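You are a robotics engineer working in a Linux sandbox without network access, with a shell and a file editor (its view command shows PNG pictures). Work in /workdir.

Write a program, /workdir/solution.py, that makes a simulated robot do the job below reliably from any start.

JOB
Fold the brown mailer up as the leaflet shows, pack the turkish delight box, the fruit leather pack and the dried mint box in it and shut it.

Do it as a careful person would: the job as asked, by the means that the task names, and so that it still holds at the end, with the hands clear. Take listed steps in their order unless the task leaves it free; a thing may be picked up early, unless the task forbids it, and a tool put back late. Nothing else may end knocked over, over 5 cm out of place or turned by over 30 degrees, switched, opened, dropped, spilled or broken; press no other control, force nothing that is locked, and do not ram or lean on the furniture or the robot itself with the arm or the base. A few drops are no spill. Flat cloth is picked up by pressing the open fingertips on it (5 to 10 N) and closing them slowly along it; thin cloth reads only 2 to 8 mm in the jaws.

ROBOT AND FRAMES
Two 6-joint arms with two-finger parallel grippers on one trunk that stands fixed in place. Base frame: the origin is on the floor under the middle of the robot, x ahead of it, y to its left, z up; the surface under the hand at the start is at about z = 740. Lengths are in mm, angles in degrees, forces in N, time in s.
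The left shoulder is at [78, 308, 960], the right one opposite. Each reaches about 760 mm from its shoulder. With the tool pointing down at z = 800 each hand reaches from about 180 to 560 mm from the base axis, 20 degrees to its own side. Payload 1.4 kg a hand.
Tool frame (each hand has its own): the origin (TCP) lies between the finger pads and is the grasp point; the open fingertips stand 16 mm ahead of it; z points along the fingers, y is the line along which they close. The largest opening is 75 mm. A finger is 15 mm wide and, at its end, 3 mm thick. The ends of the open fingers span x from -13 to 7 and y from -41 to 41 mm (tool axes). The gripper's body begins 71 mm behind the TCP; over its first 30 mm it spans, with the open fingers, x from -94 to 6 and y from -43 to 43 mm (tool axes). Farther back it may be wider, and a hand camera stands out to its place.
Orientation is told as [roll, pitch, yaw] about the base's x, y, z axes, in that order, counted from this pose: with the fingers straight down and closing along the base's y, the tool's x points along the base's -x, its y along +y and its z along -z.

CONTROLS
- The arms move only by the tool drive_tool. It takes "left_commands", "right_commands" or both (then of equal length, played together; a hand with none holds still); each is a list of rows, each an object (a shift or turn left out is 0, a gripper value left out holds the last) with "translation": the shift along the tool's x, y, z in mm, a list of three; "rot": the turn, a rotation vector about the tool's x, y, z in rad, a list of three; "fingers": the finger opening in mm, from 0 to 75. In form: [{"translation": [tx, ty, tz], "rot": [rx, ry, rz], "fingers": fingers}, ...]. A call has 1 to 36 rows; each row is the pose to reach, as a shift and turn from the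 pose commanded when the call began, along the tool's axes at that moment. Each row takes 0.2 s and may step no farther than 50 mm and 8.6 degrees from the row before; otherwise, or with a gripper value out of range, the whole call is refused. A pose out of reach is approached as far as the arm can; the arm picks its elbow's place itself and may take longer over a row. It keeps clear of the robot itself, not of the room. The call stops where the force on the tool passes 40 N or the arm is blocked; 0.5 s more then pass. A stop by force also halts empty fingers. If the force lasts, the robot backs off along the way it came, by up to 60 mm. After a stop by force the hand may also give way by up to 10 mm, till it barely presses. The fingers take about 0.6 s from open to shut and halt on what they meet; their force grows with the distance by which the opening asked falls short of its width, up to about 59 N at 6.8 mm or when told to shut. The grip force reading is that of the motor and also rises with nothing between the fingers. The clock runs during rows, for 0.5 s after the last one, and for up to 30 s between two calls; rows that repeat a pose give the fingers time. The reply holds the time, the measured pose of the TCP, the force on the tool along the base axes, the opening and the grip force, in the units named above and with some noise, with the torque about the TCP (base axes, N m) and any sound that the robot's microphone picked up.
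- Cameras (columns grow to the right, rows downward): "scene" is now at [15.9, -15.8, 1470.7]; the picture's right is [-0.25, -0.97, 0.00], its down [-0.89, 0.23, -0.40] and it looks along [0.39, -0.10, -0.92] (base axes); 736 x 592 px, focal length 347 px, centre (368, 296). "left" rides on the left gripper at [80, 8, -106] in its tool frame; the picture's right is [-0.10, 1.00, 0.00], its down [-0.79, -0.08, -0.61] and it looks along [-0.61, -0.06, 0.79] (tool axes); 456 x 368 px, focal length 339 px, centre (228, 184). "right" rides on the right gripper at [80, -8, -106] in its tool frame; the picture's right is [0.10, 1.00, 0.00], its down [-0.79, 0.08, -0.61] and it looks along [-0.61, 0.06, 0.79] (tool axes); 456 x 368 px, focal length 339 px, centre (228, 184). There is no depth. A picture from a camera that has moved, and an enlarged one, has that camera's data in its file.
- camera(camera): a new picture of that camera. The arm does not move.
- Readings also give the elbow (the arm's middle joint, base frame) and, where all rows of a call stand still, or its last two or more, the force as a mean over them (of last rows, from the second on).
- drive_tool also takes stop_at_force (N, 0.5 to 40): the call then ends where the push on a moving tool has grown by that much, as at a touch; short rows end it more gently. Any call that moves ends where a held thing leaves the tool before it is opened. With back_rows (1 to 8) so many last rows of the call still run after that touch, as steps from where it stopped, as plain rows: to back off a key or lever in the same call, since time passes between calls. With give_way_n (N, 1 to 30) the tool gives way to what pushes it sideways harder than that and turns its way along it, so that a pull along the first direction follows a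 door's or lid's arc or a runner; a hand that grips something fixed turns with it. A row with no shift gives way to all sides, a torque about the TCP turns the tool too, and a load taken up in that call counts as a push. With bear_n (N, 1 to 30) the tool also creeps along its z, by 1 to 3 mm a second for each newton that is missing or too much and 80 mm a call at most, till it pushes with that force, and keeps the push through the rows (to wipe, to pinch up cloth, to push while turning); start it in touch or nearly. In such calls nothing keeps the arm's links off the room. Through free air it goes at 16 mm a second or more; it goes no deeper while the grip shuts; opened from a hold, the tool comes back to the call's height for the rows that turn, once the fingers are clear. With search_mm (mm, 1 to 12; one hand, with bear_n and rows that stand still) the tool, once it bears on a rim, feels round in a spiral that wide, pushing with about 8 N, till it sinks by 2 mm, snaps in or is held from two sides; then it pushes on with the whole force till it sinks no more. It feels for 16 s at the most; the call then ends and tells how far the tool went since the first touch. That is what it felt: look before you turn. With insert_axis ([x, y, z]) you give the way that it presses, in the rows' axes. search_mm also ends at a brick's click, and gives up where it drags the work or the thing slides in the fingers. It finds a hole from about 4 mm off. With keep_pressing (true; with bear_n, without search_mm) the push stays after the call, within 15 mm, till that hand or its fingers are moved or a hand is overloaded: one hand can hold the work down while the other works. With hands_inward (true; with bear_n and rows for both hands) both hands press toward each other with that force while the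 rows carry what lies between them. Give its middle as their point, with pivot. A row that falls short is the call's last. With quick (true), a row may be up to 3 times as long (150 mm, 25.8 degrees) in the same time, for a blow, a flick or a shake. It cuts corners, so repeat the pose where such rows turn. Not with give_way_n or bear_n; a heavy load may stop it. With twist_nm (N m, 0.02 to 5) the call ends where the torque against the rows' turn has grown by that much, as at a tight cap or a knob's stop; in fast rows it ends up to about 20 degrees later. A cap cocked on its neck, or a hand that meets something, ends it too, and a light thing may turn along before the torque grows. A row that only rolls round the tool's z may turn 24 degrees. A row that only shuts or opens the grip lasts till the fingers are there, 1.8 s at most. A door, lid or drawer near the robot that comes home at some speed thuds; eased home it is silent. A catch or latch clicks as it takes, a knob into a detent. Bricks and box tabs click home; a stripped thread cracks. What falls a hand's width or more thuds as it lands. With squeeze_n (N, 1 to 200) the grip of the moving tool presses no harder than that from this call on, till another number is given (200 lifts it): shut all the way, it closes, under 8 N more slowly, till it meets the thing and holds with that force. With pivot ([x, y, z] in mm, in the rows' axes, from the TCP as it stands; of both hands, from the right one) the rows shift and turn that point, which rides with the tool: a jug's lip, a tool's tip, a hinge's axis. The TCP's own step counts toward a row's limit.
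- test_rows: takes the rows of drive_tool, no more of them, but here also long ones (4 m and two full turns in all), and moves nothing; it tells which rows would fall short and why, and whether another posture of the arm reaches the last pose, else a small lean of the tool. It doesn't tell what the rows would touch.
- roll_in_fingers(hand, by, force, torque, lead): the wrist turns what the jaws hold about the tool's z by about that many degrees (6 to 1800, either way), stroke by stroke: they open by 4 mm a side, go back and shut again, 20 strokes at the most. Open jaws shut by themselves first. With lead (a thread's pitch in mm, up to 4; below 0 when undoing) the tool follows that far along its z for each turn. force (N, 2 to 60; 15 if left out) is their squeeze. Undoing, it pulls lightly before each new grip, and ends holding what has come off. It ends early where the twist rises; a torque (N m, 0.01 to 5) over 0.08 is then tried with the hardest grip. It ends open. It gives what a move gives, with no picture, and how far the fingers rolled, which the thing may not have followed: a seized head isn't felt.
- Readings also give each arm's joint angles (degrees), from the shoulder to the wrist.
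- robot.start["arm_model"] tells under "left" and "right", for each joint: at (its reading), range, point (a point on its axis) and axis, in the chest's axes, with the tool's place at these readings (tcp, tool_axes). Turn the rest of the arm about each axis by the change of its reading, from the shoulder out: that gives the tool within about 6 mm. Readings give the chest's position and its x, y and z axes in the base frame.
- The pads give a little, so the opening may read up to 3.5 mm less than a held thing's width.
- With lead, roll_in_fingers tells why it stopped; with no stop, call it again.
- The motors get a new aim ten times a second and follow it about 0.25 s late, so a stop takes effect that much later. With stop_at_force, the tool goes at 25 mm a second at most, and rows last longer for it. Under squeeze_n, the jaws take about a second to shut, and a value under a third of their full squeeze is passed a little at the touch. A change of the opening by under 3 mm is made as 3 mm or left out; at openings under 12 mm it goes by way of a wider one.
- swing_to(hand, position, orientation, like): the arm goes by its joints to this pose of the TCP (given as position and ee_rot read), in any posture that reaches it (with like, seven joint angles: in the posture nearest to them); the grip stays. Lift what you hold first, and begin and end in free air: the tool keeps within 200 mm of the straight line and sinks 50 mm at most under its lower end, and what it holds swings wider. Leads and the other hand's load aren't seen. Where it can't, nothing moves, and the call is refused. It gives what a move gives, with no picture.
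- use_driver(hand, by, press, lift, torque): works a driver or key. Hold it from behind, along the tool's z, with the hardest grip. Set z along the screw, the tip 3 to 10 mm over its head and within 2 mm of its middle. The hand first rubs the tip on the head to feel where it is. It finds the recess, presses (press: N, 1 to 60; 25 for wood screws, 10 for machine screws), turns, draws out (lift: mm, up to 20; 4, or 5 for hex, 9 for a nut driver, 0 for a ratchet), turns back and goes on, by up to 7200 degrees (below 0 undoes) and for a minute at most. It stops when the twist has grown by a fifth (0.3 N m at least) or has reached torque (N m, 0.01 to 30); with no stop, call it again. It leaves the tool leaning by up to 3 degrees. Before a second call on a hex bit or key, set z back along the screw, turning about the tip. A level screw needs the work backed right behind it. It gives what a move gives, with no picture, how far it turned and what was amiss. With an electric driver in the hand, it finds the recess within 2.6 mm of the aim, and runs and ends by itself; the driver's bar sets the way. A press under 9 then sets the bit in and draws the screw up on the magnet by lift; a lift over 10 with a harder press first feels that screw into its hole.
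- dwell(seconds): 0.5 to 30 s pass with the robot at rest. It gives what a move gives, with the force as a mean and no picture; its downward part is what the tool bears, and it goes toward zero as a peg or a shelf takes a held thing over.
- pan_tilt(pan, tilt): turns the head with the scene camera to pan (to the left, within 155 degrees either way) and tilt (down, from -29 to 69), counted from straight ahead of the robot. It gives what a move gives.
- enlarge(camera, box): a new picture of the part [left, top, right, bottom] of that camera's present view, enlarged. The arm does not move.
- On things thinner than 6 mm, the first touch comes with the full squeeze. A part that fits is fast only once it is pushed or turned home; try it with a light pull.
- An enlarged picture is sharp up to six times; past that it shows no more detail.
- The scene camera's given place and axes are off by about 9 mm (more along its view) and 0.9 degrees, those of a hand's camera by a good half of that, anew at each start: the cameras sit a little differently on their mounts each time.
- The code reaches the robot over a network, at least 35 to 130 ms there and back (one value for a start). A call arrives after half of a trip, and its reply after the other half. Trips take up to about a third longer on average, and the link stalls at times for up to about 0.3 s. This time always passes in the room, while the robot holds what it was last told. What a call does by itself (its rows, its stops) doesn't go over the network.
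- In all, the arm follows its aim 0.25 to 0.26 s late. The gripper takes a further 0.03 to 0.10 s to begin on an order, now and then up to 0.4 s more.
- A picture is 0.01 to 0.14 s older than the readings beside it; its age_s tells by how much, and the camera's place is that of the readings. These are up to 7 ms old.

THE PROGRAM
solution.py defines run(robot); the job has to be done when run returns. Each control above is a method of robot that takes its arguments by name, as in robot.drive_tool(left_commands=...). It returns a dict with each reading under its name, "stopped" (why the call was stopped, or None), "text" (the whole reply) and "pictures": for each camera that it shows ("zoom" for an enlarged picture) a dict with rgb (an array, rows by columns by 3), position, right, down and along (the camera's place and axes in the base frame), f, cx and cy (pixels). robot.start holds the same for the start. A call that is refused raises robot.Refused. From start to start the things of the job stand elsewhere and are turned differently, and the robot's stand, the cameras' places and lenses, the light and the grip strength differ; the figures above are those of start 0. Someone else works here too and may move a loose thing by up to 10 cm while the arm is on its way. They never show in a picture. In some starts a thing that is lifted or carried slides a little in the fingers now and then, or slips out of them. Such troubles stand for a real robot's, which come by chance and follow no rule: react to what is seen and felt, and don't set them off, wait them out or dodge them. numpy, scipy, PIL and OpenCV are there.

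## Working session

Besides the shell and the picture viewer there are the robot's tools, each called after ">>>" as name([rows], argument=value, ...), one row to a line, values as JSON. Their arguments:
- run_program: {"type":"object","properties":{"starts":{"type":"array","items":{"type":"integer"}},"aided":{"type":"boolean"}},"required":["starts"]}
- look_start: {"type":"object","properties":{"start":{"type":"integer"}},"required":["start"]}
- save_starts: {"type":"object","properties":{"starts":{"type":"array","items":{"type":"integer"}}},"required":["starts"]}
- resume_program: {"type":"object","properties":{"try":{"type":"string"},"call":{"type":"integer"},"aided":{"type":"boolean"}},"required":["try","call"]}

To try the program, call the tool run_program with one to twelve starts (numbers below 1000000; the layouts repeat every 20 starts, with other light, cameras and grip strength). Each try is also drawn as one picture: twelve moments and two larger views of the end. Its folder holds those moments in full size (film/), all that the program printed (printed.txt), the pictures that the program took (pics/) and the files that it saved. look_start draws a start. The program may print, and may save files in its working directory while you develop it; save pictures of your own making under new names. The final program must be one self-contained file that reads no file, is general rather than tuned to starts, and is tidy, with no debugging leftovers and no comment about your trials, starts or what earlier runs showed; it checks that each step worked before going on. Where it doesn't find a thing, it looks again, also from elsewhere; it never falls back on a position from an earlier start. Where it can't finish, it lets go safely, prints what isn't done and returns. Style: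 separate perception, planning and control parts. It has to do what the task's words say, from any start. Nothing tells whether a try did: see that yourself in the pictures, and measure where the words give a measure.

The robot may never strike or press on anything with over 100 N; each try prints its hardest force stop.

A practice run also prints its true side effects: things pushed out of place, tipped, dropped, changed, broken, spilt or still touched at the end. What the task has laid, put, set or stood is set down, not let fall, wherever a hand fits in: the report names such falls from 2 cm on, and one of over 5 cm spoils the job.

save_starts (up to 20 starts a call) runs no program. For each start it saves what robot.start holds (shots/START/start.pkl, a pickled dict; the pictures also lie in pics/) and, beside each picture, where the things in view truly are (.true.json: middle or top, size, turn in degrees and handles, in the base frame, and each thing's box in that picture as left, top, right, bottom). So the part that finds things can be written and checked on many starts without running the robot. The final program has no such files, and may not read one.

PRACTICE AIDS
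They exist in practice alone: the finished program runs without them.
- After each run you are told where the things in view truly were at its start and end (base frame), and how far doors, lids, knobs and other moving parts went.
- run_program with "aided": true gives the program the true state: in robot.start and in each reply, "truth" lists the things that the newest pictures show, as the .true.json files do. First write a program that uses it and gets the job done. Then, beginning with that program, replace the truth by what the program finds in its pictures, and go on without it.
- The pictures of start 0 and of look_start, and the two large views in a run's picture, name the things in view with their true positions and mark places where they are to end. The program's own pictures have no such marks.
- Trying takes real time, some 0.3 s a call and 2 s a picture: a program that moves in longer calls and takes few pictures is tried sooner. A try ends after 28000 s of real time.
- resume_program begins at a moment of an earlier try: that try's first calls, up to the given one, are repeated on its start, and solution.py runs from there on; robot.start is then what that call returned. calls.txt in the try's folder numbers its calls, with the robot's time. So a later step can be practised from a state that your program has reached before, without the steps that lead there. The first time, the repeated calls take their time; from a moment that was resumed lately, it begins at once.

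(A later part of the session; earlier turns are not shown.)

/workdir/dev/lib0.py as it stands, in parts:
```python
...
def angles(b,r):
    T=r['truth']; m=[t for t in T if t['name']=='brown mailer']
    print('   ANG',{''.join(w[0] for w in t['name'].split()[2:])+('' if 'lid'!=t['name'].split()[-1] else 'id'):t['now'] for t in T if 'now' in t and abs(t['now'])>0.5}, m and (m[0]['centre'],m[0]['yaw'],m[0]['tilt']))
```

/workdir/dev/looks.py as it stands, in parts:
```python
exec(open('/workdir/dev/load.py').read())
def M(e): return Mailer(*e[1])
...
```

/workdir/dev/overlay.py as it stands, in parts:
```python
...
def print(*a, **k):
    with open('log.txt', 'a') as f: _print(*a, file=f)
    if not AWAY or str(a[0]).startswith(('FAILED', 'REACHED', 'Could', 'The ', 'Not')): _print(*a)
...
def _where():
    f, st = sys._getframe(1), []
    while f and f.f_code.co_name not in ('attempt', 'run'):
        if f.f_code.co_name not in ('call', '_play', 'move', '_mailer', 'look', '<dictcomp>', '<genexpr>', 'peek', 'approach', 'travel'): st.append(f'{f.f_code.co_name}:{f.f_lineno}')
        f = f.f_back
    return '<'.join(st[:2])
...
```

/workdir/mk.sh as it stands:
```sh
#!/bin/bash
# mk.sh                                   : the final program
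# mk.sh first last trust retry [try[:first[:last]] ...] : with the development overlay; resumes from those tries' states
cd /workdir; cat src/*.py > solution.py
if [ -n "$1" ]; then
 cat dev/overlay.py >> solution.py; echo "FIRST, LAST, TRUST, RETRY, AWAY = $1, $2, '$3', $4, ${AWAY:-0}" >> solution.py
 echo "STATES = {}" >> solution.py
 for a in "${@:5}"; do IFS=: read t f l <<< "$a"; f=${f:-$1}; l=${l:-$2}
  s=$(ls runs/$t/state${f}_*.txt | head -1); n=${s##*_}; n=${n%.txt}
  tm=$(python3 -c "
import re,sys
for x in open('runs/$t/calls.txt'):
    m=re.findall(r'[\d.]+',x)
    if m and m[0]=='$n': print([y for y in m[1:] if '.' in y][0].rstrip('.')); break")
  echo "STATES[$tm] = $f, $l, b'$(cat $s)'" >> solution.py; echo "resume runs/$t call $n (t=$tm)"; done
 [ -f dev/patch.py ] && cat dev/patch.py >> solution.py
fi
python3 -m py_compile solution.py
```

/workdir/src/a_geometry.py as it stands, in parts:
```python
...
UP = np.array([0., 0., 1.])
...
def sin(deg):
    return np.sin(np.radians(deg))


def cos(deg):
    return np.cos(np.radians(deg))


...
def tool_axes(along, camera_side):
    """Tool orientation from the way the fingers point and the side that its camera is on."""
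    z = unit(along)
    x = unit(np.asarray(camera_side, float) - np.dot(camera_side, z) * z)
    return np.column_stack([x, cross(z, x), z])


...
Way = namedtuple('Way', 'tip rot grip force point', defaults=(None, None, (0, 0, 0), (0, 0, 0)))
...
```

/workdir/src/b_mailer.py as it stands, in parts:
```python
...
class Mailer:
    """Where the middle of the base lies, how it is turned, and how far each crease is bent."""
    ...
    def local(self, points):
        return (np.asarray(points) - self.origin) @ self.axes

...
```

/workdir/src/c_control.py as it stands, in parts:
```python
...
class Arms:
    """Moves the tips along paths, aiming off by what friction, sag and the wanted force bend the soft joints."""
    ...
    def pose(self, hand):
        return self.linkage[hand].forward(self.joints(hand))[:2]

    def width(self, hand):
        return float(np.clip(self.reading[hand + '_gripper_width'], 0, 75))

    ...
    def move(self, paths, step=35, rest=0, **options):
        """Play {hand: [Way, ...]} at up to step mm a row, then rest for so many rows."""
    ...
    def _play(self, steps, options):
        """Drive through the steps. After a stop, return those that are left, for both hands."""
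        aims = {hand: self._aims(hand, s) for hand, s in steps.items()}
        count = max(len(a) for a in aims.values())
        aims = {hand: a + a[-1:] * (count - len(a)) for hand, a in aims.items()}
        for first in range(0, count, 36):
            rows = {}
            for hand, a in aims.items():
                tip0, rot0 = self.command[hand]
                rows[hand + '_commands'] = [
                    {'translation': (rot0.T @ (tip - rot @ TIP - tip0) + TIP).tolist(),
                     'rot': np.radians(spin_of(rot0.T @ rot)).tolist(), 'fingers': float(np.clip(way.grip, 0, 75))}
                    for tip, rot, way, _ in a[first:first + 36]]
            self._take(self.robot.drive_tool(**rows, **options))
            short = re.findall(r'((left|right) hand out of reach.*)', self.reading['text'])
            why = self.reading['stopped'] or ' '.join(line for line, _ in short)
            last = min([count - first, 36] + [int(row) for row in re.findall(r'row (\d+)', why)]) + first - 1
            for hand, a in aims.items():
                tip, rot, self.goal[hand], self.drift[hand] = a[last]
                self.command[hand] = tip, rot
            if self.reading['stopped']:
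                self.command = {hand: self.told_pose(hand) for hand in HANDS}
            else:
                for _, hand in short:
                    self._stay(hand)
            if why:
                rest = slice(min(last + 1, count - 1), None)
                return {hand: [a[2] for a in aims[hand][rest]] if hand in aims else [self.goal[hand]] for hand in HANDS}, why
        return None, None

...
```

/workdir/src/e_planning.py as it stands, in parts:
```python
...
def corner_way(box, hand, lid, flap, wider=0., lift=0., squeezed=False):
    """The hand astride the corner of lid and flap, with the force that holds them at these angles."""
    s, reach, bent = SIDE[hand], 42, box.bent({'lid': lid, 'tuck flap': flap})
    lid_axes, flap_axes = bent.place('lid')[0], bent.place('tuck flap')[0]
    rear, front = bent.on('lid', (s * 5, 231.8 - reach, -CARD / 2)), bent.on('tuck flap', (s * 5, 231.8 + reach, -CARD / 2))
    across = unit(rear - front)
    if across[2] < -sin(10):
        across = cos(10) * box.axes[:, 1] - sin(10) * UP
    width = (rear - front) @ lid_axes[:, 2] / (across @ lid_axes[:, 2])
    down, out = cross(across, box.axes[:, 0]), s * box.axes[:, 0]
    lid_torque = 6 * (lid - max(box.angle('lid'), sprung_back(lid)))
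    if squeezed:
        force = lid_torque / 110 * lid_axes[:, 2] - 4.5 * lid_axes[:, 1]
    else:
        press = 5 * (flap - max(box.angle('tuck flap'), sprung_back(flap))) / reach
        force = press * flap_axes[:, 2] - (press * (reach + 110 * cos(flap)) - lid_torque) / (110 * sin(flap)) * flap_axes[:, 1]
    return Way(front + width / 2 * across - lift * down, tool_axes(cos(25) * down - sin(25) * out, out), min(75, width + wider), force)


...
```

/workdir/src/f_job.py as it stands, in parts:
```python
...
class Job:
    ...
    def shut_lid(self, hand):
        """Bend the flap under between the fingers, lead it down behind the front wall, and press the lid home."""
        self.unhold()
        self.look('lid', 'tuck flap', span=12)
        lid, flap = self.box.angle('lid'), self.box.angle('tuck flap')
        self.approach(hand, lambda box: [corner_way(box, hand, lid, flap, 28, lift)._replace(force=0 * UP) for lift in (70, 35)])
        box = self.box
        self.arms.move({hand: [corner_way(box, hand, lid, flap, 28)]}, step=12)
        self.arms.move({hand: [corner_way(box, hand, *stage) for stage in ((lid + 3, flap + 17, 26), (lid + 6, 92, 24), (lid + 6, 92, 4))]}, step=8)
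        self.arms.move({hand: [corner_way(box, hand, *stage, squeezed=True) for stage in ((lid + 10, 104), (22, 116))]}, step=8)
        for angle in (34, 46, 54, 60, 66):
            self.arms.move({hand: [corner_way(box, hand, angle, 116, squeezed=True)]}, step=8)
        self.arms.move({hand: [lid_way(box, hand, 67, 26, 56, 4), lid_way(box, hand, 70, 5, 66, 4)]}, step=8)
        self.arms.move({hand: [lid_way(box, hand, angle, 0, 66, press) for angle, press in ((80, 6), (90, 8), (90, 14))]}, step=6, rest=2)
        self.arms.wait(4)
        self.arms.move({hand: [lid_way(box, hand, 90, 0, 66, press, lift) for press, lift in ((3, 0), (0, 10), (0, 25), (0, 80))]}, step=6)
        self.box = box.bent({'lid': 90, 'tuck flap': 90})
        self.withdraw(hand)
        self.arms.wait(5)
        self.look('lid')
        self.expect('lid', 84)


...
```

>>> resume_program(try="runs/097_start0", call=567, aided=true)

```text
start 0: the program ran to its end; ended at 1285 s after 35 calls; force stops 0; side effects: none; picture: runs/100_start0/film.png
truly, at the start (base frame, mm): brown mailer middle [317.0, -238.0, 741.0], turned -83.0 degrees; turkish delight box middle [453.0, 137.0, 751.0], turned -158.0 degrees; brown mailer inside top [321.0, -238.0, 743.0], turned -83.0 degrees; fruit leather pack middle [398.0, -13.0, 749.0], turned 68.0 degrees; dried mint box middle [286.0, 123.0, 749.0], turned -118.0 degrees; brown mailer front wall middle [229.0, -248.0, 741.0], turned to 0.0 degrees (shut 90.0, open 0.0); brown mailer back wall middle [406.0, -228.0, 741.0], turned to -0.0 degrees (shut 90.0, open 0.0); brown mailer right outer wall middle [332.0, -363.0, 741.0], turned to -0.0 degrees (shut 90.0, open 0.0); brown mailer left outer wall middle [302.0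, -113.0, 741.0], turned to -0.0 degrees (shut 90.0, open 0.0); brown mailer right front ear middle [244.0, -363.0, 741.0], turned to -0.0 degrees (shut 90.0, open 0.0); brown mailer left front ear middle [217.0, -134.0, 741.0], turned to -0.0 degrees (shut 90.0, open 0.0); brown mailer right back ear middle [418.0, -342.0, 741.0], turned to 0.0 degrees (shut 90.0, open 0.0); brown mailer left back ear middle [391.0, -114.0, 741.0], turned to 0.0 degrees (shut 90.0, open 0.0); brown mailer right wall top middle [336.0, -399.0, 741.0], turned to 0.0 degrees (shut 90.0, open 0.0); brown mailer left wall top middle [298.0, -77.0, 741.0], turned to 0.0 degrees (shut 90.0, open 0.0); brown mailer lid middle [492.0, -218.0, 741.0], turned to -0.0 degrees (shut 90.0, open 0.0)
truly, at the end (base frame, mm): brown mailer middle [388.0, 11.0, 741.0], turned -92.0 degrees; brown mailer right wall top middle [385.0, -79.0, 807.0], turned to 79.5 degrees (shut 90.0, open 0.0); brown mailer left wall top middle [392.0, 101.0, 807.0], turned to 80.5 degrees (shut 90.0, open 0.0); brown mailer right outer wall middle [385.0, -82.0, 774.0], turned to 89.7 degrees (shut 90.0, open 0.0); brown mailer left outer wall middle [392.0, 104.0, 774.0], turned to 89.6 degrees (shut 90.0, open 0.0); brown mailer right inner wall middle [385.0, -75.0, 776.0], turned to 99.8 degrees (shut 90.0, open 0.0); brown mailer right lid wing middle [387.0, -67.0, 780.0], turned to 99.3 degrees (shut 90.0, open 0.0); brown mailer left inner wall middle [391.0, 97.0, 776.0], turned to 98.8 degrees (shut 90.0, open 0.0); brown mailer left lid wing middle [392.0, 89.0, 781.0], turned to 99.5 degrees (shut 90.0, open 0.0); brown mailer lid middle [389.0, 11.0, 804.0], turned to 91.5 degrees (shut 90.0, open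 0.0); brown mailer front wall middle [331.0, 13.0, 774.0], turned to 89.3 degrees (shut 90.0, open 0.0); brown mailer tuck flap middle [335.0, 13.0, 773.0], turned to 88.1 degrees (shut 90.0, open 0.0); brown mailer back wall middle [444.0, 9.0, 774.0], turned to 91.0 degrees (shut 90.0, open 0.0); mailer leaflet middle [738.0, -309.0, 873.0], turned -85.0 degrees
truly, parts that move: brown mailer front wall turns from 90 (shut) to 0 (open) degrees: 0 at the start, 0 to 91.2 on the way, 89.3 at the end; brown mailer back wall turns from 90 (shut) to 0 (open) degrees: -0 at the start, -0 to 91.2 on the way, 91 at the end; brown mailer right outer wall turns from 90 (shut) to 0 (open) degrees: -0 at the start, -0 to 89.7 on the way, 89.7 at the end; brown mailer left outer wall turns from 90 (shut) to 0 (open) degrees: -0 at the start, -0 to 89.7 on the way, 89.6 at the end; brown mailer right front ear turns from 90 (shut) to 0 (open) degrees: -0 at the start, -0 to 89.5 on the way, 89.5 at the end; brown mailer left front ear turns from 90 (shut) to 0 (open) degrees: -0 at the start, -0 to -0 on the way, -0 at the end; brown mailer right back ear turns from 90 (shut) to 0 (open) degrees: 0 at the start, 0 to 0 on the way, 0 at the end; brown mailer left back ear turns from 90 (shut) to 0 (open) degrees: 0 at the start, 0 to 0 on the way, 0 at the end
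19 shut the lid t=1233
  [570] _look:1953<unhold:1345 [390.2  -4.9 -90.8] t0 F=91 lwt=80 rwt=80 
  [571] _look:1953<shut_lid:1772 [390.2  -4.9 -90.8] t0 lid=1 tuck=63 lwt=80 rwt=80 
  [573] _look:1953<shut_lid:1774 [390.2  -4.9 -90.8] t0 lwt=80 rwt=80 
   (575) 1776 [5. 0. 0.] t0 lid=1 tuck=68 llw=100 rlw=100 r[  4.8  33.2 194.7] e[-0.3 -0.3  1.2] w67.3 f[-1.3  0.8  1.6]
   (577) 1777 [5. 0. 0.] t0 lid=4 tuck=102 llw=100 rlw=99 r[  5.9  26.2 161.7] e[ 0.8  5.9 -5.7] w49.7 f[-0.8  0.4  1.4]
   (579) 1778 [5. 0. 0.] t0 lid=15 tuck=115 llw=100 rlw=99 r[  5.   13.5 141.4] e[-0.1  8.1  6.1] w47.2 f[ 1.4 -0.8  5.2]
   (581) 1780 [5. 0. 0.] t0 lid=27 tuck=115 llw=100 rlw=99 r[  4.8  -0.5 131.5] e[-0.3  7.2  7.7] w47.2 f[-0.3 -0.3  6.4]
   (583) 1780 [5. 0. 0.] t0 lid=39 tuck=115 llw=100 rlw=99 r[  5.6 -11.6 117.9] e[0.5 6.7 7.8] w47.5 f[ 1.  -2.3  7.3]
   (585) 1780 [10.  1. -1.] t0 lid=51 tuck=115 llw=100 rlw=99 r[  5.2 -21.3 104.3] e[-1.5  7.2  4.4] w46.8 f[-0.4 -1.   3.4]
   (587) 1780 [11.  1. -1.] t0 lid=58 tuck=115 llw=100 rlw=99 r[  5.5 -23.6  95.8] e[-1.2  8.9  4. ] w46.8 f[ 0.1 -2.2  3.2]
   STOP 588 _move:1945<shut_lid:1780 stopped in row 1 (right hand): the held thing left the tool; the commanded pose is now the measured one
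   (590) 1780 [15.  2. -1.] t0 lid=67 tuck=114 llw=100 rlw=99 r[  5.4 -28.4  83.9] e[-2.6 10.4  0.5] w46.8 f[-0.9  0.1  2.9]
   (592) 1781 [ 8.  0. -1.] t0 lid=75 tuck=101 llw=100 rlw=99 r[  3.5 -44.1  84. ] e[-2.5  3.1 -5.1] w66.6 f[-0.8  0.4  2.3]
   (594) 1782 [ 8.  0. -1.] t0 lid=91 tuck=88 llw=100 rlw=99 r[  7.3 -49.3  65.6] e[ 1.3  2.9 -3.1] w66.6 f[ 1.  -1.2 16.4]
   (597) 1784 [ 8.  0. -1.] t0 lid=92 tuck=88 llw=100 rlw=99 r[  3.4 -49.  151.4] e[-2.6  3.2  2.7] w66.6 f[-0.3 -0.   0. ]
  [600] _look:1953<shut_lid:1788 [393.2  -4.9 -91.8] t0 lid=92 lwt=80 rwt=80 
REACHED 19 t=1284
```

```bash
cd /workdir; sed -n '567,591p' runs/097_start0/calls.txt | tr '\n' ';' | sed 's/drive_tool/D/g; s/enlarge/E/g'; cp dev/patch.py dev/watch.py; cat > dev/patch.py <<'E'
_take0 = Arms._take
def _take(self, r):
    _take0(self, r); h = 'right'; B = Mailer(390.2, -4.9, -90.8)
    print('    ', _where(), B.local(self.pose(h)[0]), self.width(h), B.axes.T @ r[h + '_force'], r['stopped'] or '')
Arms._take = _take
E
./mk.sh 19 19 check 0 097_start0
```

```text
567 1233.4 s dwell;568 1236.5 s D;569 1241.1 s D;570 1241.2 s E;571 1241.5 s E;572 1245.8 s D;573 1245.9 s E;574 1247.4 s D;575 1249.8 s D;576 1251.4 s D;577 1252.6 s D;578 1253.8 s D;579 1254.8 s D;580 1255.8 s D;581 1256.8 s D;582 1258.9 s D;583 1261.5 s D;584 1266.1 s dwell;585 1269.8 s D;586 1271.2 s D;587 1276.6 s D;588 1282.2 s dwell;589 1282.3 s E;590 1283.7 s dwell;591 1283.9 s E;resume runs/097_start0 call 567 (t=1233.4)
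```

>>> resume_program(try="runs/097_start0", call=567, aided=true)

```text
start 0: the program ran to its end; ended at 1283 s after 23 calls; force stops 0; side effects: none; picture: runs/101_start0/film.png
truly, at the start (base frame, mm): brown mailer middle [317.0, -238.0, 741.0], turned -83.0 degrees; turkish delight box middle [453.0, 137.0, 751.0], turned -158.0 degrees; brown mailer inside top [321.0, -238.0, 743.0], turned -83.0 degrees; fruit leather pack middle [398.0, -13.0, 749.0], turned 68.0 degrees; dried mint box middle [286.0, 123.0, 749.0], turned -118.0 degrees; brown mailer front wall middle [229.0, -248.0, 741.0], turned to 0.0 degrees (shut 90.0, open 0.0); brown mailer back wall middle [406.0, -228.0, 741.0], turned to -0.0 degrees (shut 90.0, open 0.0); brown mailer right outer wall middle [332.0, -363.0, 741.0], turned to -0.0 degrees (shut 90.0, open 0.0); brown mailer left outer wall middle [302.0, -113.0, 741.0], turned to -0.0 degrees (shut 90.0, open 0.0); brown mailer right front ear middle [244.0, -363.0, 741.0], turned to -0.0 degrees (shut 90.0, open 0.0); brown mailer left front ear middle [217.0, -134.0, 741.0], turned to -0.0 degrees (shut 90.0, open 0.0); brown mailer right back ear middle [418.0, -342.0, 741.0], turned to 0.0 degrees (shut 90.0, open 0.0); brown mailer left back ear middle [391.0, -114.0, 741.0], turned to 0.0 degrees (shut 90.0, open 0.0); brown mailer right wall top middle [336.0, -399.0, 741.0], turned to 0.0 degrees (shut 90.0, open 0.0); brown mailer left wall top middle [298.0, -77.0, 741.0], turned to 0.0 degrees (shut 90.0, open 0.0); brown mailer lid middle [492.0, -218.0, 741.0], turned to -0.0 degrees (shut 90.0, open 0.0)
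truly, at the end (base frame, mm): brown mailer middle [337.0, 25.0, 741.0], turned -96.0 degrees; turkish delight box middle [352.0, 28.0, 754.0], turned -96.0 degrees; brown mailer inside top [341.0, 25.0, 743.0], turned -96.0 degrees; fruit leather pack middle [354.0, 30.0, 774.0], turned -97.0 degrees; dried mint box middle [356.0, 28.0, 792.0], turned 82.0 degrees; brown mailer left lid wing middle [365.0, 101.0, 855.0], turned to 99.4 degrees (shut 90.0, open 0.0); brown mailer left wall top middle [346.0, 115.0, 807.0], turned to 80.4 degrees (shut 90.0, open 0.0); brown mailer right lid wing middle [349.0, -55.0, 855.0], turned to 99.3 degrees (shut 90.0, open 0.0); brown mailer right wall top middle [327.0, -65.0, 807.0], turned to 79.4 degrees (shut 90.0, open 0.0); brown mailer left outer wall middle [346.0, 118.0, 774.0], turned to 89.7 degrees (shut 90.0, open 0.0); brown mailer left inner wall middle [345.0, 111.0, 776.0], turned to 98.9 degrees (shut 90.0, open 0.0); brown mailer right outer wall middle [327.0, -68.0, 774.0], turned to 89.7 degrees (shut 90.0, open 0.0); brown mailer right inner wall middle [328.0, -61.0, 776.0], turned to 99.9 degrees (shut 90.0, open 0.0); brown mailer tuck flap middle [342.0, 25.0, 924.0], turned to 57.7 degrees (shut 90.0, open 0.0); brown mailer lid middle [381.0, 21.0, 860.0], turned to 11.5 degrees (shut 90.0, open 0.0); brown mailer back wall middle [392.0, 19.0, 774.0], turned to 90.7 degrees (shut 90.0, open 0.0)
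truly, parts that move: brown mailer front wall turns from 90 (shut) to 0 (open) degrees: 0 at the start, 0 to 91.2 on the way, 90.6 at the end; brown mailer back wall turns from 90 (shut) to 0 (open) degrees: -0 at the start, -0 to 91.2 on the way, 90.7 at the end; brown mailer right outer wall turns from 90 (shut) to 0 (open) degrees: -0 at the start, -0 to 89.7 on the way, 89.7 at the end; brown mailer left outer wall turns from 90 (shut) to 0 (open) degrees: -0 at the start, -0 to 89.7 on the way, 89.7 at the end; brown mailer right front ear turns from 90 (shut) to 0 (open) degrees: -0 at the start, -0 to -0 on the way, -0 at the end; brown mailer left front ear turns from 90 (shut) to 0 (open) degrees: -0 at the start, -0 to -0 on the way, -0 at the end; brown mailer right back ear turns from 90 (shut) to 0 (open) degrees: 0 at the start, 0 to 0 on the way, 0 at the end; brown mailer left back ear turns from 90 (shut) to 0 (open) degrees: 0 at the start, 0 to 0 on the way, 0 at the end
19 shut the lid t=1233
     _take:1942<release:1276 [234.6 -22.1 169.8] 29.9 [-0.3 -0.   0. ] 
     _take:1942<withdraw:1268 [234.6 -21.9 169.9] 29.9 [-0.3  0.5  0. ] 
  [570] unhold:1345<shut_lid:1771 [390.2  -4.9 -90.8] t0 F=91 lwt=80 rwt=80 err [-0.1  0.6 -0.8] F-1
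  [571] shut_lid:1772 [390.2  -4.9 -90.8] t0 lid=1 tuck=63 lwt=80 rwt=80 err [-0.   0.7 -0.8] lid+4 tuck-1
     _take:1942<shut_lid:1774 [  3.   35.7 226.4] 67.3 [ 0.8 -2.1 -0.5] 
  [573] shut_lid:1774 [390.2  -4.9 -90.8] t0 lwt=80 rwt=80 err [-0.   0.8 -0.7] 
     _take:1942<shut_lid:1776 [  3.1  30.9 191.7] 67.3 [-1.1  1.1  1.3] 
     _take:1942<shut_lid:1777 [  8.8  31.  154.1] 55.4 [ 1.4 -1.4  0.8] 
     _take:1942<shut_lid:1778 [  6.9  31.5 150.4] 55.4 [ 2.9  2.4 10.7] 
     _take:1942<shut_lid:1780 [  6.1  25.9 145.9] 55.4 [ 3.7  0.7 12.1] 
     _take:1942<shut_lid:1780 [  4.1  22.6 141.5] 55.1 [3.7 0.4 9.9] 
     _take:1942<shut_lid:1780 [  0.8  20.4 139.6] 55.1 [2.9 1.1 9.6] 
     _take:1942<shut_lid:1780 [ -1.   18.5 137.3] 55.1 [3.4 0.3 9.2] 
     _take:1942<shut_lid:1780 [ -3.3  18.7 135.8] 55.1 [ 4.1 -1.5 13.4] 
     _take:1942<shut_lid:1781 [ -3.2 -13.2 103.3] 66.2 [0.6 2.3 4.9] 
     _take:1942<shut_lid:1782 [ -2.6 -10.1  95.4] 67.3 [ 4.4 -2.4 22.5] 
     _take:1942<wait:313 [-0.9 -6.3 95.3] 67.3 [ 4.  -1.2 21.1] 
   STOP 585 shut_lid:1784 stopped in row 14 (right hand): the held thing left the tool; the commanded pose is now the measured one
     _take:1942<shut_lid:1784 [ -1.  -30.3 115.3] 65.9 [0.4 1.6 0.9] stopped in row 14 (right hand): the held thing left the tool; the commanded pose is now the measured one
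     _take:1942<shut_lid:1784 [  1.8 -42.4 152.3] 65.9 [-0.3 -0.   0. ] 
     _take:1942<withdraw:1268 [235.5 -19.7 171. ] 65.9 [-1.   0.1 -0.4] 
     _take:1942<wait:313 [234.4 -20.  171.2] 65.9 [-0.3 -0.1 -0.2] 
  [589] shut_lid:1788 [342.2   8.9 -95.8] t0 lid=12 tuck=58 lwt=80 rwt=79 BAD [40.8  2.  -0.6] lid+77
FAILED the lid stands at 13 degrees  ['shut_lid:1789', 'expect:1242']
```

```bash
cd /workdir; cat > dev/ed.py <<'E'
def sub(f,a,b):
    f={'e':'src/e_planning.py','j':'src/f_job.py','c':'src/c_control.py','d':'src/d_perception.py','b':'src/b_mailer.py','a':'src/a_geometry.py','o':'dev/overlay.py'}.get(f,f); f='/workdir/'+f
    s=open(f).read(); assert s.count(a)==1,(f,a,s.count(a)); open(f,'w').write(s.replace(a,b))
def redef(f,name,new):
    """replace a function or method (to the next def/class at the same or lower indent)"""
    import re
    f='/workdir/'+{'e':'src/e_planning.py','j':'src/f_job.py','c':'src/c_control.py','d':'src/d_perception.py','b':'src/b_mailer.py','a':'src/a_geometry.py'}[f]
    L=open(f).read().split('\n'); ind=len(new)-len(new.lstrip(' ')) if new else None
    I=[i for i,l in enumerate(L) if re.match(r' *def '+name+r'\(',l) and (ind is None or len(l)-len(l.lstrip())==ind)]; assert len(I)==1,(name,I)
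    i=I[0]; ind=len(L[i])-len(L[i].lstrip()); k=i+1
    while k<len(L) and (not L[k].strip() or len(L[k])-len(L[k].lstrip())>ind): k+=1
    if new:
        while not L[k-1].strip(): k-=1
    L[i:k]=new.rstrip('\n').split('\n') if new else []; open(f,'w').write('\n'.join(L))
E
python3 - <<'E'
exec(open('/workdir/dev/ed.py').read())
sub('e','''    return Way(front + width / 2 * across - lift * down, tool_axes(cos(25) * down - sin(25) * out, out), min(75, width + wider), force)''',
'''    return Way(front + (width + wider) / 2 * across - lift * down, tool_axes(cos(25) * down - sin(25) * out, out), width + wider, force)''')
sub('e','''    """The hand astride the corner of lid and flap, with the force that holds them at these angles."""''',
'''    """The hand astride the corner of lid and flap, with the force that holds them at these angles. The rear finger may stand off."""''')
sub('j','''corner_way(box, hand, lid, flap, 28, lift)._replace(force=0 * UP) for lift in (70, 35)])
        box = self.box
        self.arms.move({hand: [corner_way(box, hand, lid, flap, 28)]}, step=12)
        self.arms.move({hand: [corner_way(box, hand, *stage) for stage in ((lid + 3, flap + 17, 26), (lid + 6, 92, 24), (lid + 6, 92, 4))]}, step=8)
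''','''corner_way(box, hand, lid, flap, 16, lift)._replace(force=0 * UP) for lift in (70, 35)])
        box = self.box
        self.arms.move({hand: [corner_way(box, hand, lid, flap, 16)]}, step=12)
        self.arms.move({hand: [corner_way(box, hand, *stage) for stage in ((lid + 3, flap + 17, 14), (lid + 6, 92, 12), (lid + 6, 92, 2))]}, step=8)
''')
E
cat > dev/trace.py <<'E'
_take0 = Arms._take
def _take(self, r):
    _take0(self, r); f = sys._getframe(1)
    while f and f.f_code.co_name not in TRACE: f = f.f_back
    if f and f is sys._getframe(3 if sys._getframe(1).f_code.co_name == '_play' else 2):
        h = f.f_locals['hand']; B = f.f_locals['self'].box
        print('    ', self.robot.n, f.f_lineno, B.local(self.pose(h)[0]), f"w{self.width(h):.1f} g{r[h + '_gripper_force']}", B.axes.T @ r[h + '_force'], (r['stopped'] or '')[:70])
Arms._take = _take
E
(echo "TRACE = ('lock_side', 'shut_lid')"; cat dev/trace.py) > dev/patch.py; AWAY=1 ./mk.sh 19 19 check 0 097_start0 097_start7:10:10
```

```text
resume runs/097_start0 call 567 (t=1233.4)
resume runs/097_start7 call 274 (t=552.5)
```

>>> resume_program(try="runs/097_start7", call=274, aided=true)

```text
start 7: the program ran to its end; ended at 636 s after 37 calls; force stops 0; side effects: none; picture: runs/102_start7/film.png
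truly, at the start (base frame, mm): brown mailer middle [322.0, -32.0, 741.0], turned -76.0 degrees; turkish delight box middle [512.0, 265.0, 751.0], turned 23.0 degrees; brown mailer inside top [326.0, -31.0, 743.0], turned -76.0 degrees; fruit leather pack middle [563.0, 176.0, 749.0], turned 8.0 degrees; dried mint box middle [366.0, 329.0, 749.0], turned 113.0 degrees; brown mailer right outer wall middle [352.0, -155.0, 741.0], turned to -0.0 degrees (shut 90.0, open 0.0); brown mailer front wall middle [236.0, -53.0, 741.0], turned to 0.0 degrees (shut 90.0, open 0.0); brown mailer back wall middle [409.0, -11.0, 741.0], turned to -0.0 degrees (shut 90.0, open 0.0); brown mailer right front ear middle [265.0, -165.0, 741.0], turned to -0.0 degrees (shut 90.0, open 0.0); brown mailer right back ear middle [435.0, -123.0, 741.0], turned to 0.0 degrees (shut 90.0, open 0.0); brown mailer right wall top middle [361.0, -189.0, 741.0], turned to 0.0 degrees (shut 90.0, open 0.0); brown mailer right inner wall middle [369.0, -224.0, 741.0], turned to 0.0 degrees (shut 90.0, open 0.0); brown mailer left outer wall middle [293.0, 90.0, 741.0], turned to -0.0 degrees (shut 90.0, open 0.0); brown mailer left inner wall middle [276.0, 159.0, 741.0], turned to 0.0 degrees (shut 90.0, open 0.0); brown mailer left front ear middle [210.0, 59.0, 741.0], turned to -0.0 degrees (shut 90.0, open 0.0); brown mailer left back ear middle [380.0, 100.0, 741.0], turned to 0.0 degrees (shut 90.0, open 0.0)
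truly, at the end (base frame, mm): brown mailer middle [351.0, 17.0, 741.0], turned -89.0 degrees; turkish delight box middle [476.0, 397.0, 751.0], turned -89.0 degrees; brown mailer inside top [355.0, 17.0, 743.0], turned -89.0 degrees; fruit leather pack middle [313.0, 456.0, 749.0], turned -29.0 degrees; dried mint box middle [397.0, 397.0, 749.0], turned 91.0 degrees; brown mailer left lid wing middle [413.0, 124.0, 861.0], turned to 1.2 degrees (shut 90.0, open 0.0); brown mailer right lid wing middle [417.0, -88.0, 861.0], turned to 1.1 degrees (shut 90.0, open 0.0); brown mailer left inner wall middle [347.0, 214.0, 742.0], turned to 0.1 degrees (shut 90.0, open 0.0); brown mailer right wall top middle [352.0, -73.0, 807.0], turned to 80.5 degrees (shut 90.0, open 0.0); brown mailer left wall top middle [348.0, 179.0, 742.0], turned to 0.2 degrees (shut 90.0, open 0.0); brown mailer right outer wall middle [352.0, -77.0, 774.0], turned to 89.6 degrees (shut 90.0, open 0.0); brown mailer left front ear middle [316.0, 110.0, 774.0], turned to 80.7 degrees (shut 90.0, open 0.0); brown mailer left back ear middle [384.0, 115.0, 774.0], turned to 71.4 degrees (shut 90.0, open 0.0); brown mailer right front ear middle [320.0, -74.0, 774.0], turned to 89.5 degrees (shut 90.0, open 0.0); brown mailer right inner wall middle [352.0, -69.0, 776.0], turned to 98.8 degrees (shut 90.0, open 0.0); brown mailer left outer wall middle [349.0, 143.0, 742.0], turned to 0.3 degrees (shut 90.0, open 0.0)
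truly, parts that move: brown mailer right outer wall turns from 90 (shut) to 0 (open) degrees: -0 at the start, -0 to 90.5 on the way, 89.6 at the end; brown mailer front wall turns from 90 (shut) to 0 (open) degrees: 0 at the start, 0 to 88.2 on the way, 87.7 at the end; brown mailer back wall turns from 90 (shut) to 0 (open) degrees: -0 at the start, -0.1 to 85.9 on the way, 85.9 at the end; brown mailer right front ear turns from 90 (shut) to 0 (open) degrees: -0 at the start, -0 to 90.2 on the way, 89.5 at the end; brown mailer right back ear turns from 90 (shut) to 0 (open) degrees: 0 at the start, 0 to 90.1 on the way, 89.5 at the end; brown mailer right wall top turns from 90 (shut) to 0 (open) degrees: 0 at the start, 0 to 81 on the way, 80.5 at the end; brown mailer right inner wall turns from 90 (shut) to 0 (open) degrees: 0 at the start, 0 to 124.4 on the way, 98.8 at the end; brown mailer left outer wall turns from 90 (shut) to 0 (open) degrees: -0 at the start, -0 to 0.4 on the way, 0.3 at the end
REACHED 10 t=636
```

>>> resume_program(try="runs/097_start0", call=567, aided=true)

```text
start 0: the program ran to its end; ended at 1283 s after 23 calls; force stops 0; side effects: none; picture: runs/103_start0/film.png
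truly, at the start (base frame, mm): brown mailer middle [317.0, -238.0, 741.0], turned -83.0 degrees; turkish delight box middle [453.0, 137.0, 751.0], turned -158.0 degrees; brown mailer inside top [321.0, -238.0, 743.0], turned -83.0 degrees; fruit leather pack middle [398.0, -13.0, 749.0], turned 68.0 degrees; dried mint box middle [286.0, 123.0, 749.0], turned -118.0 degrees; brown mailer front wall middle [229.0, -248.0, 741.0], turned to 0.0 degrees (shut 90.0, open 0.0); brown mailer back wall middle [406.0, -228.0, 741.0], turned to -0.0 degrees (shut 90.0, open 0.0); brown mailer right outer wall middle [332.0, -363.0, 741.0], turned to -0.0 degrees (shut 90.0, open 0.0); brown mailer left outer wall middle [302.0, -113.0, 741.0], turned to -0.0 degrees (shut 90.0, open 0.0); brown mailer right front ear middle [244.0, -363.0, 741.0], turned to -0.0 degrees (shut 90.0, open 0.0); brown mailer left front ear middle [217.0, -134.0, 741.0], turned to -0.0 degrees (shut 90.0, open 0.0); brown mailer right back ear middle [418.0, -342.0, 741.0], turned to 0.0 degrees (shut 90.0, open 0.0); brown mailer left back ear middle [391.0, -114.0, 741.0], turned to 0.0 degrees (shut 90.0, open 0.0); brown mailer right wall top middle [336.0, -399.0, 741.0], turned to 0.0 degrees (shut 90.0, open 0.0); brown mailer left wall top middle [298.0, -77.0, 741.0], turned to 0.0 degrees (shut 90.0, open 0.0); brown mailer lid middle [492.0, -218.0, 741.0], turned to -0.0 degrees (shut 90.0, open 0.0)
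truly, at the end (base frame, mm): brown mailer middle [394.0, 13.0, 741.0], turned -93.0 degrees; brown mailer right wall top middle [389.0, -78.0, 807.0], turned to 79.4 degrees (shut 90.0, open 0.0); brown mailer left wall top middle [399.0, 103.0, 807.0], turned to 80.5 degrees (shut 90.0, open 0.0); brown mailer right outer wall middle [389.0, -81.0, 774.0], turned to 89.7 degrees (shut 90.0, open 0.0); brown mailer left outer wall middle [399.0, 106.0, 774.0], turned to 89.6 degrees (shut 90.0, open 0.0); brown mailer right inner wall middle [389.0, -74.0, 776.0], turned to 99.8 degrees (shut 90.0, open 0.0); brown mailer left inner wall middle [398.0, 99.0, 776.0], turned to 98.8 degrees (shut 90.0, open 0.0); brown mailer right lid wing middle [391.0, -66.0, 780.0], turned to 99.3 degrees (shut 90.0, open 0.0); brown mailer left lid wing middle [399.0, 90.0, 781.0], turned to 99.5 degrees (shut 90.0, open 0.0); brown mailer lid middle [394.0, 12.0, 804.0], turned to 91.4 degrees (shut 90.0, open 0.0); brown mailer front wall middle [337.0, 15.0, 774.0], turned to 89.3 degrees (shut 90.0, open 0.0); brown mailer tuck flap middle [340.0, 15.0, 773.0], turned to 88.2 degrees (shut 90.0, open 0.0); brown mailer back wall middle [450.0, 10.0, 774.0], turned to 91.1 degrees (shut 90.0, open 0.0); mailer leaflet middle [738.0, -309.0, 873.0], turned -85.0 degrees
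truly, parts that move: brown mailer front wall turns from 90 (shut) to 0 (open) degrees: 0 at the start, 0 to 91.2 on the way, 89.3 at the end; brown mailer back wall turns from 90 (shut) to 0 (open) degrees: -0 at the start, -0 to 91.2 on the way, 91.1 at the end; brown mailer right outer wall turns from 90 (shut) to 0 (open) degrees: -0 at the start, -0 to 89.7 on the way, 89.7 at the end; brown mailer left outer wall turns from 90 (shut) to 0 (open) degrees: -0 at the start, -0 to 89.7 on the way, 89.6 at the end; brown mailer right front ear turns from 90 (shut) to 0 (open) degrees: -0 at the start, -0 to -0 on the way, -0 at the end; brown mailer left front ear turns from 90 (shut) to 0 (open) degrees: -0 at the start, -0 to -0 on the way, -0 at the end; brown mailer right back ear turns from 90 (shut) to 0 (open) degrees: 0 at the start, 0 to 0 on the way, 0 at the end; brown mailer left back ear turns from 90 (shut) to 0 (open) degrees: 0 at the start, 0 to 0 on the way, 0 at the end
REACHED 19 t=1283
```

```bash
cd /workdir; cat runs/102*/log.txt runs/103*/log.txt | cut -c1-160
```

```text
10 raise the back wall and lock the right side t=552
  [277] unhold:1345<raise_back_wall:1662 [345.    1.9 -88.9] t0 F=87 err [ 0.3  0.1 -0.4] F-1
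  [279] pin:1349<raise_back_wall:1663 [345.    1.9 -88.9] t0 err [ 0.2 -0.  -0.4] 
  [294] raise_back_wall:1678<lock_side:1685 [345.    2.9 -88.9] t0 lid=0 err [-0.1 -0.4 -0.5] lid+1
     296 1690 [73.6 41.4 69.8] w50.2 g1.2 [ 3.7 -1.5  1.6] 
     297 1691 [90.5 45.6 45.7] w8.4 g48.4 [-1.7  0.   0.3] 
     298 1696 [89.3 41.1 29.1] w11.3 g5.8 [-1.5  0.7  2.2] 
     299 1699 [88.3 38.1 25.8] w11.3 g0.3 [ 0.3  0.3 12.8] 
     300 1699 [90.5 39.8 25.2] w9.5 g3.5 [-1.   0.7 14.6] 
    301 heard: click, click
     301 1699 [94.5 37.4 21.8] w9.5 g3.3 [-0.3 -2.1 23.9] 
     303 1704 [100.2   3.1 118.5] w23.5 g0.0 [-0.2  0.6  0.4] 
  [309] lock_side:1711 [345.    3.9 -88.9] t0 lid=-1? row=90 rwt=80 riw=99 err [ 0.2  0.1 -0.1] row-0 lid+0
REACHED 10 t=636
19 shut the lid t=1233
  [570] unhold:1345<shut_lid:1771 [390.2  -4.9 -90.8] t0 F=91 lwt=80 rwt=80 err [-0.1  0.7 -0.7] F-1
  [571] shut_lid:1772 [390.2  -4.9 -90.8] t0 lid=1 tuck=63 lwt=80 rwt=80 err [ 0.   0.7 -0.7] lid+4 tuck-1
  [573] shut_lid:1774 [390.2  -4.9 -90.8] t0 lwt=80 rwt=80 err [ 0.   0.7 -0.7] 
     574 1776 [  4.3  38.6 193.2] w55.1 g0.4 [-0.5  0.5  1.7] 
     575 1777 [  5.1  28.3 162.8] w48.2 g0.5 [-1.1  0.5  2.2] 
     576 1778 [  5.1  15.2 143.1] w46.1 g3.6 [0.5 2.  7.2] 
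     577 1780 [  5.3   1.4 133.6] w46.1 g3.6 [-0.2 -0.8  6.5] 
     578 1780 [  4.2  -9.3 118.5] w46.4 g4.6 [-0.1 -0.7  5.6] 
     579 1780 [  3.5 -10.6 107. ] w46.1 g3.4 [ 0.1 -1.1  4.2] 
     580 1780 [  2.6 -12.2  98.2] w45.7 g1.8 [-0.5 -2.3  3.2] 
     581 1780 [  2.1 -13.7  87.3] w45.7 g1.6 [ 0.  -0.9  2.2] 
     582 1781 [  4.  -35.9  85.9] w67.0 g1.4 [0.2 0.6 2.4] 
     583 1782 [  4.8 -42.4  65.4] w66.6 g0.0 [ 1.  -0.9 14.5] 
     584 1783 [  5.9 -41.8  65.3] w66.6 g0.0 [ 0.  -0.5 14.4] 
     585 1784 [  2.  -42.4 153.8] w67.0 g0.0 [-0.2 -0.  -0.3] 
     587 1787 [236.5 -15.2 173. ] w67.0 g0.1 [-0.7 -0.4  1. ] 
  [588] shut_lid:1788 [399.2  -2.9 -92.8] t0 lid=91 lwt=80 rwt=79 err [-2.5  0.9 -0.6] lid+0
REACHED 19 t=1283
```

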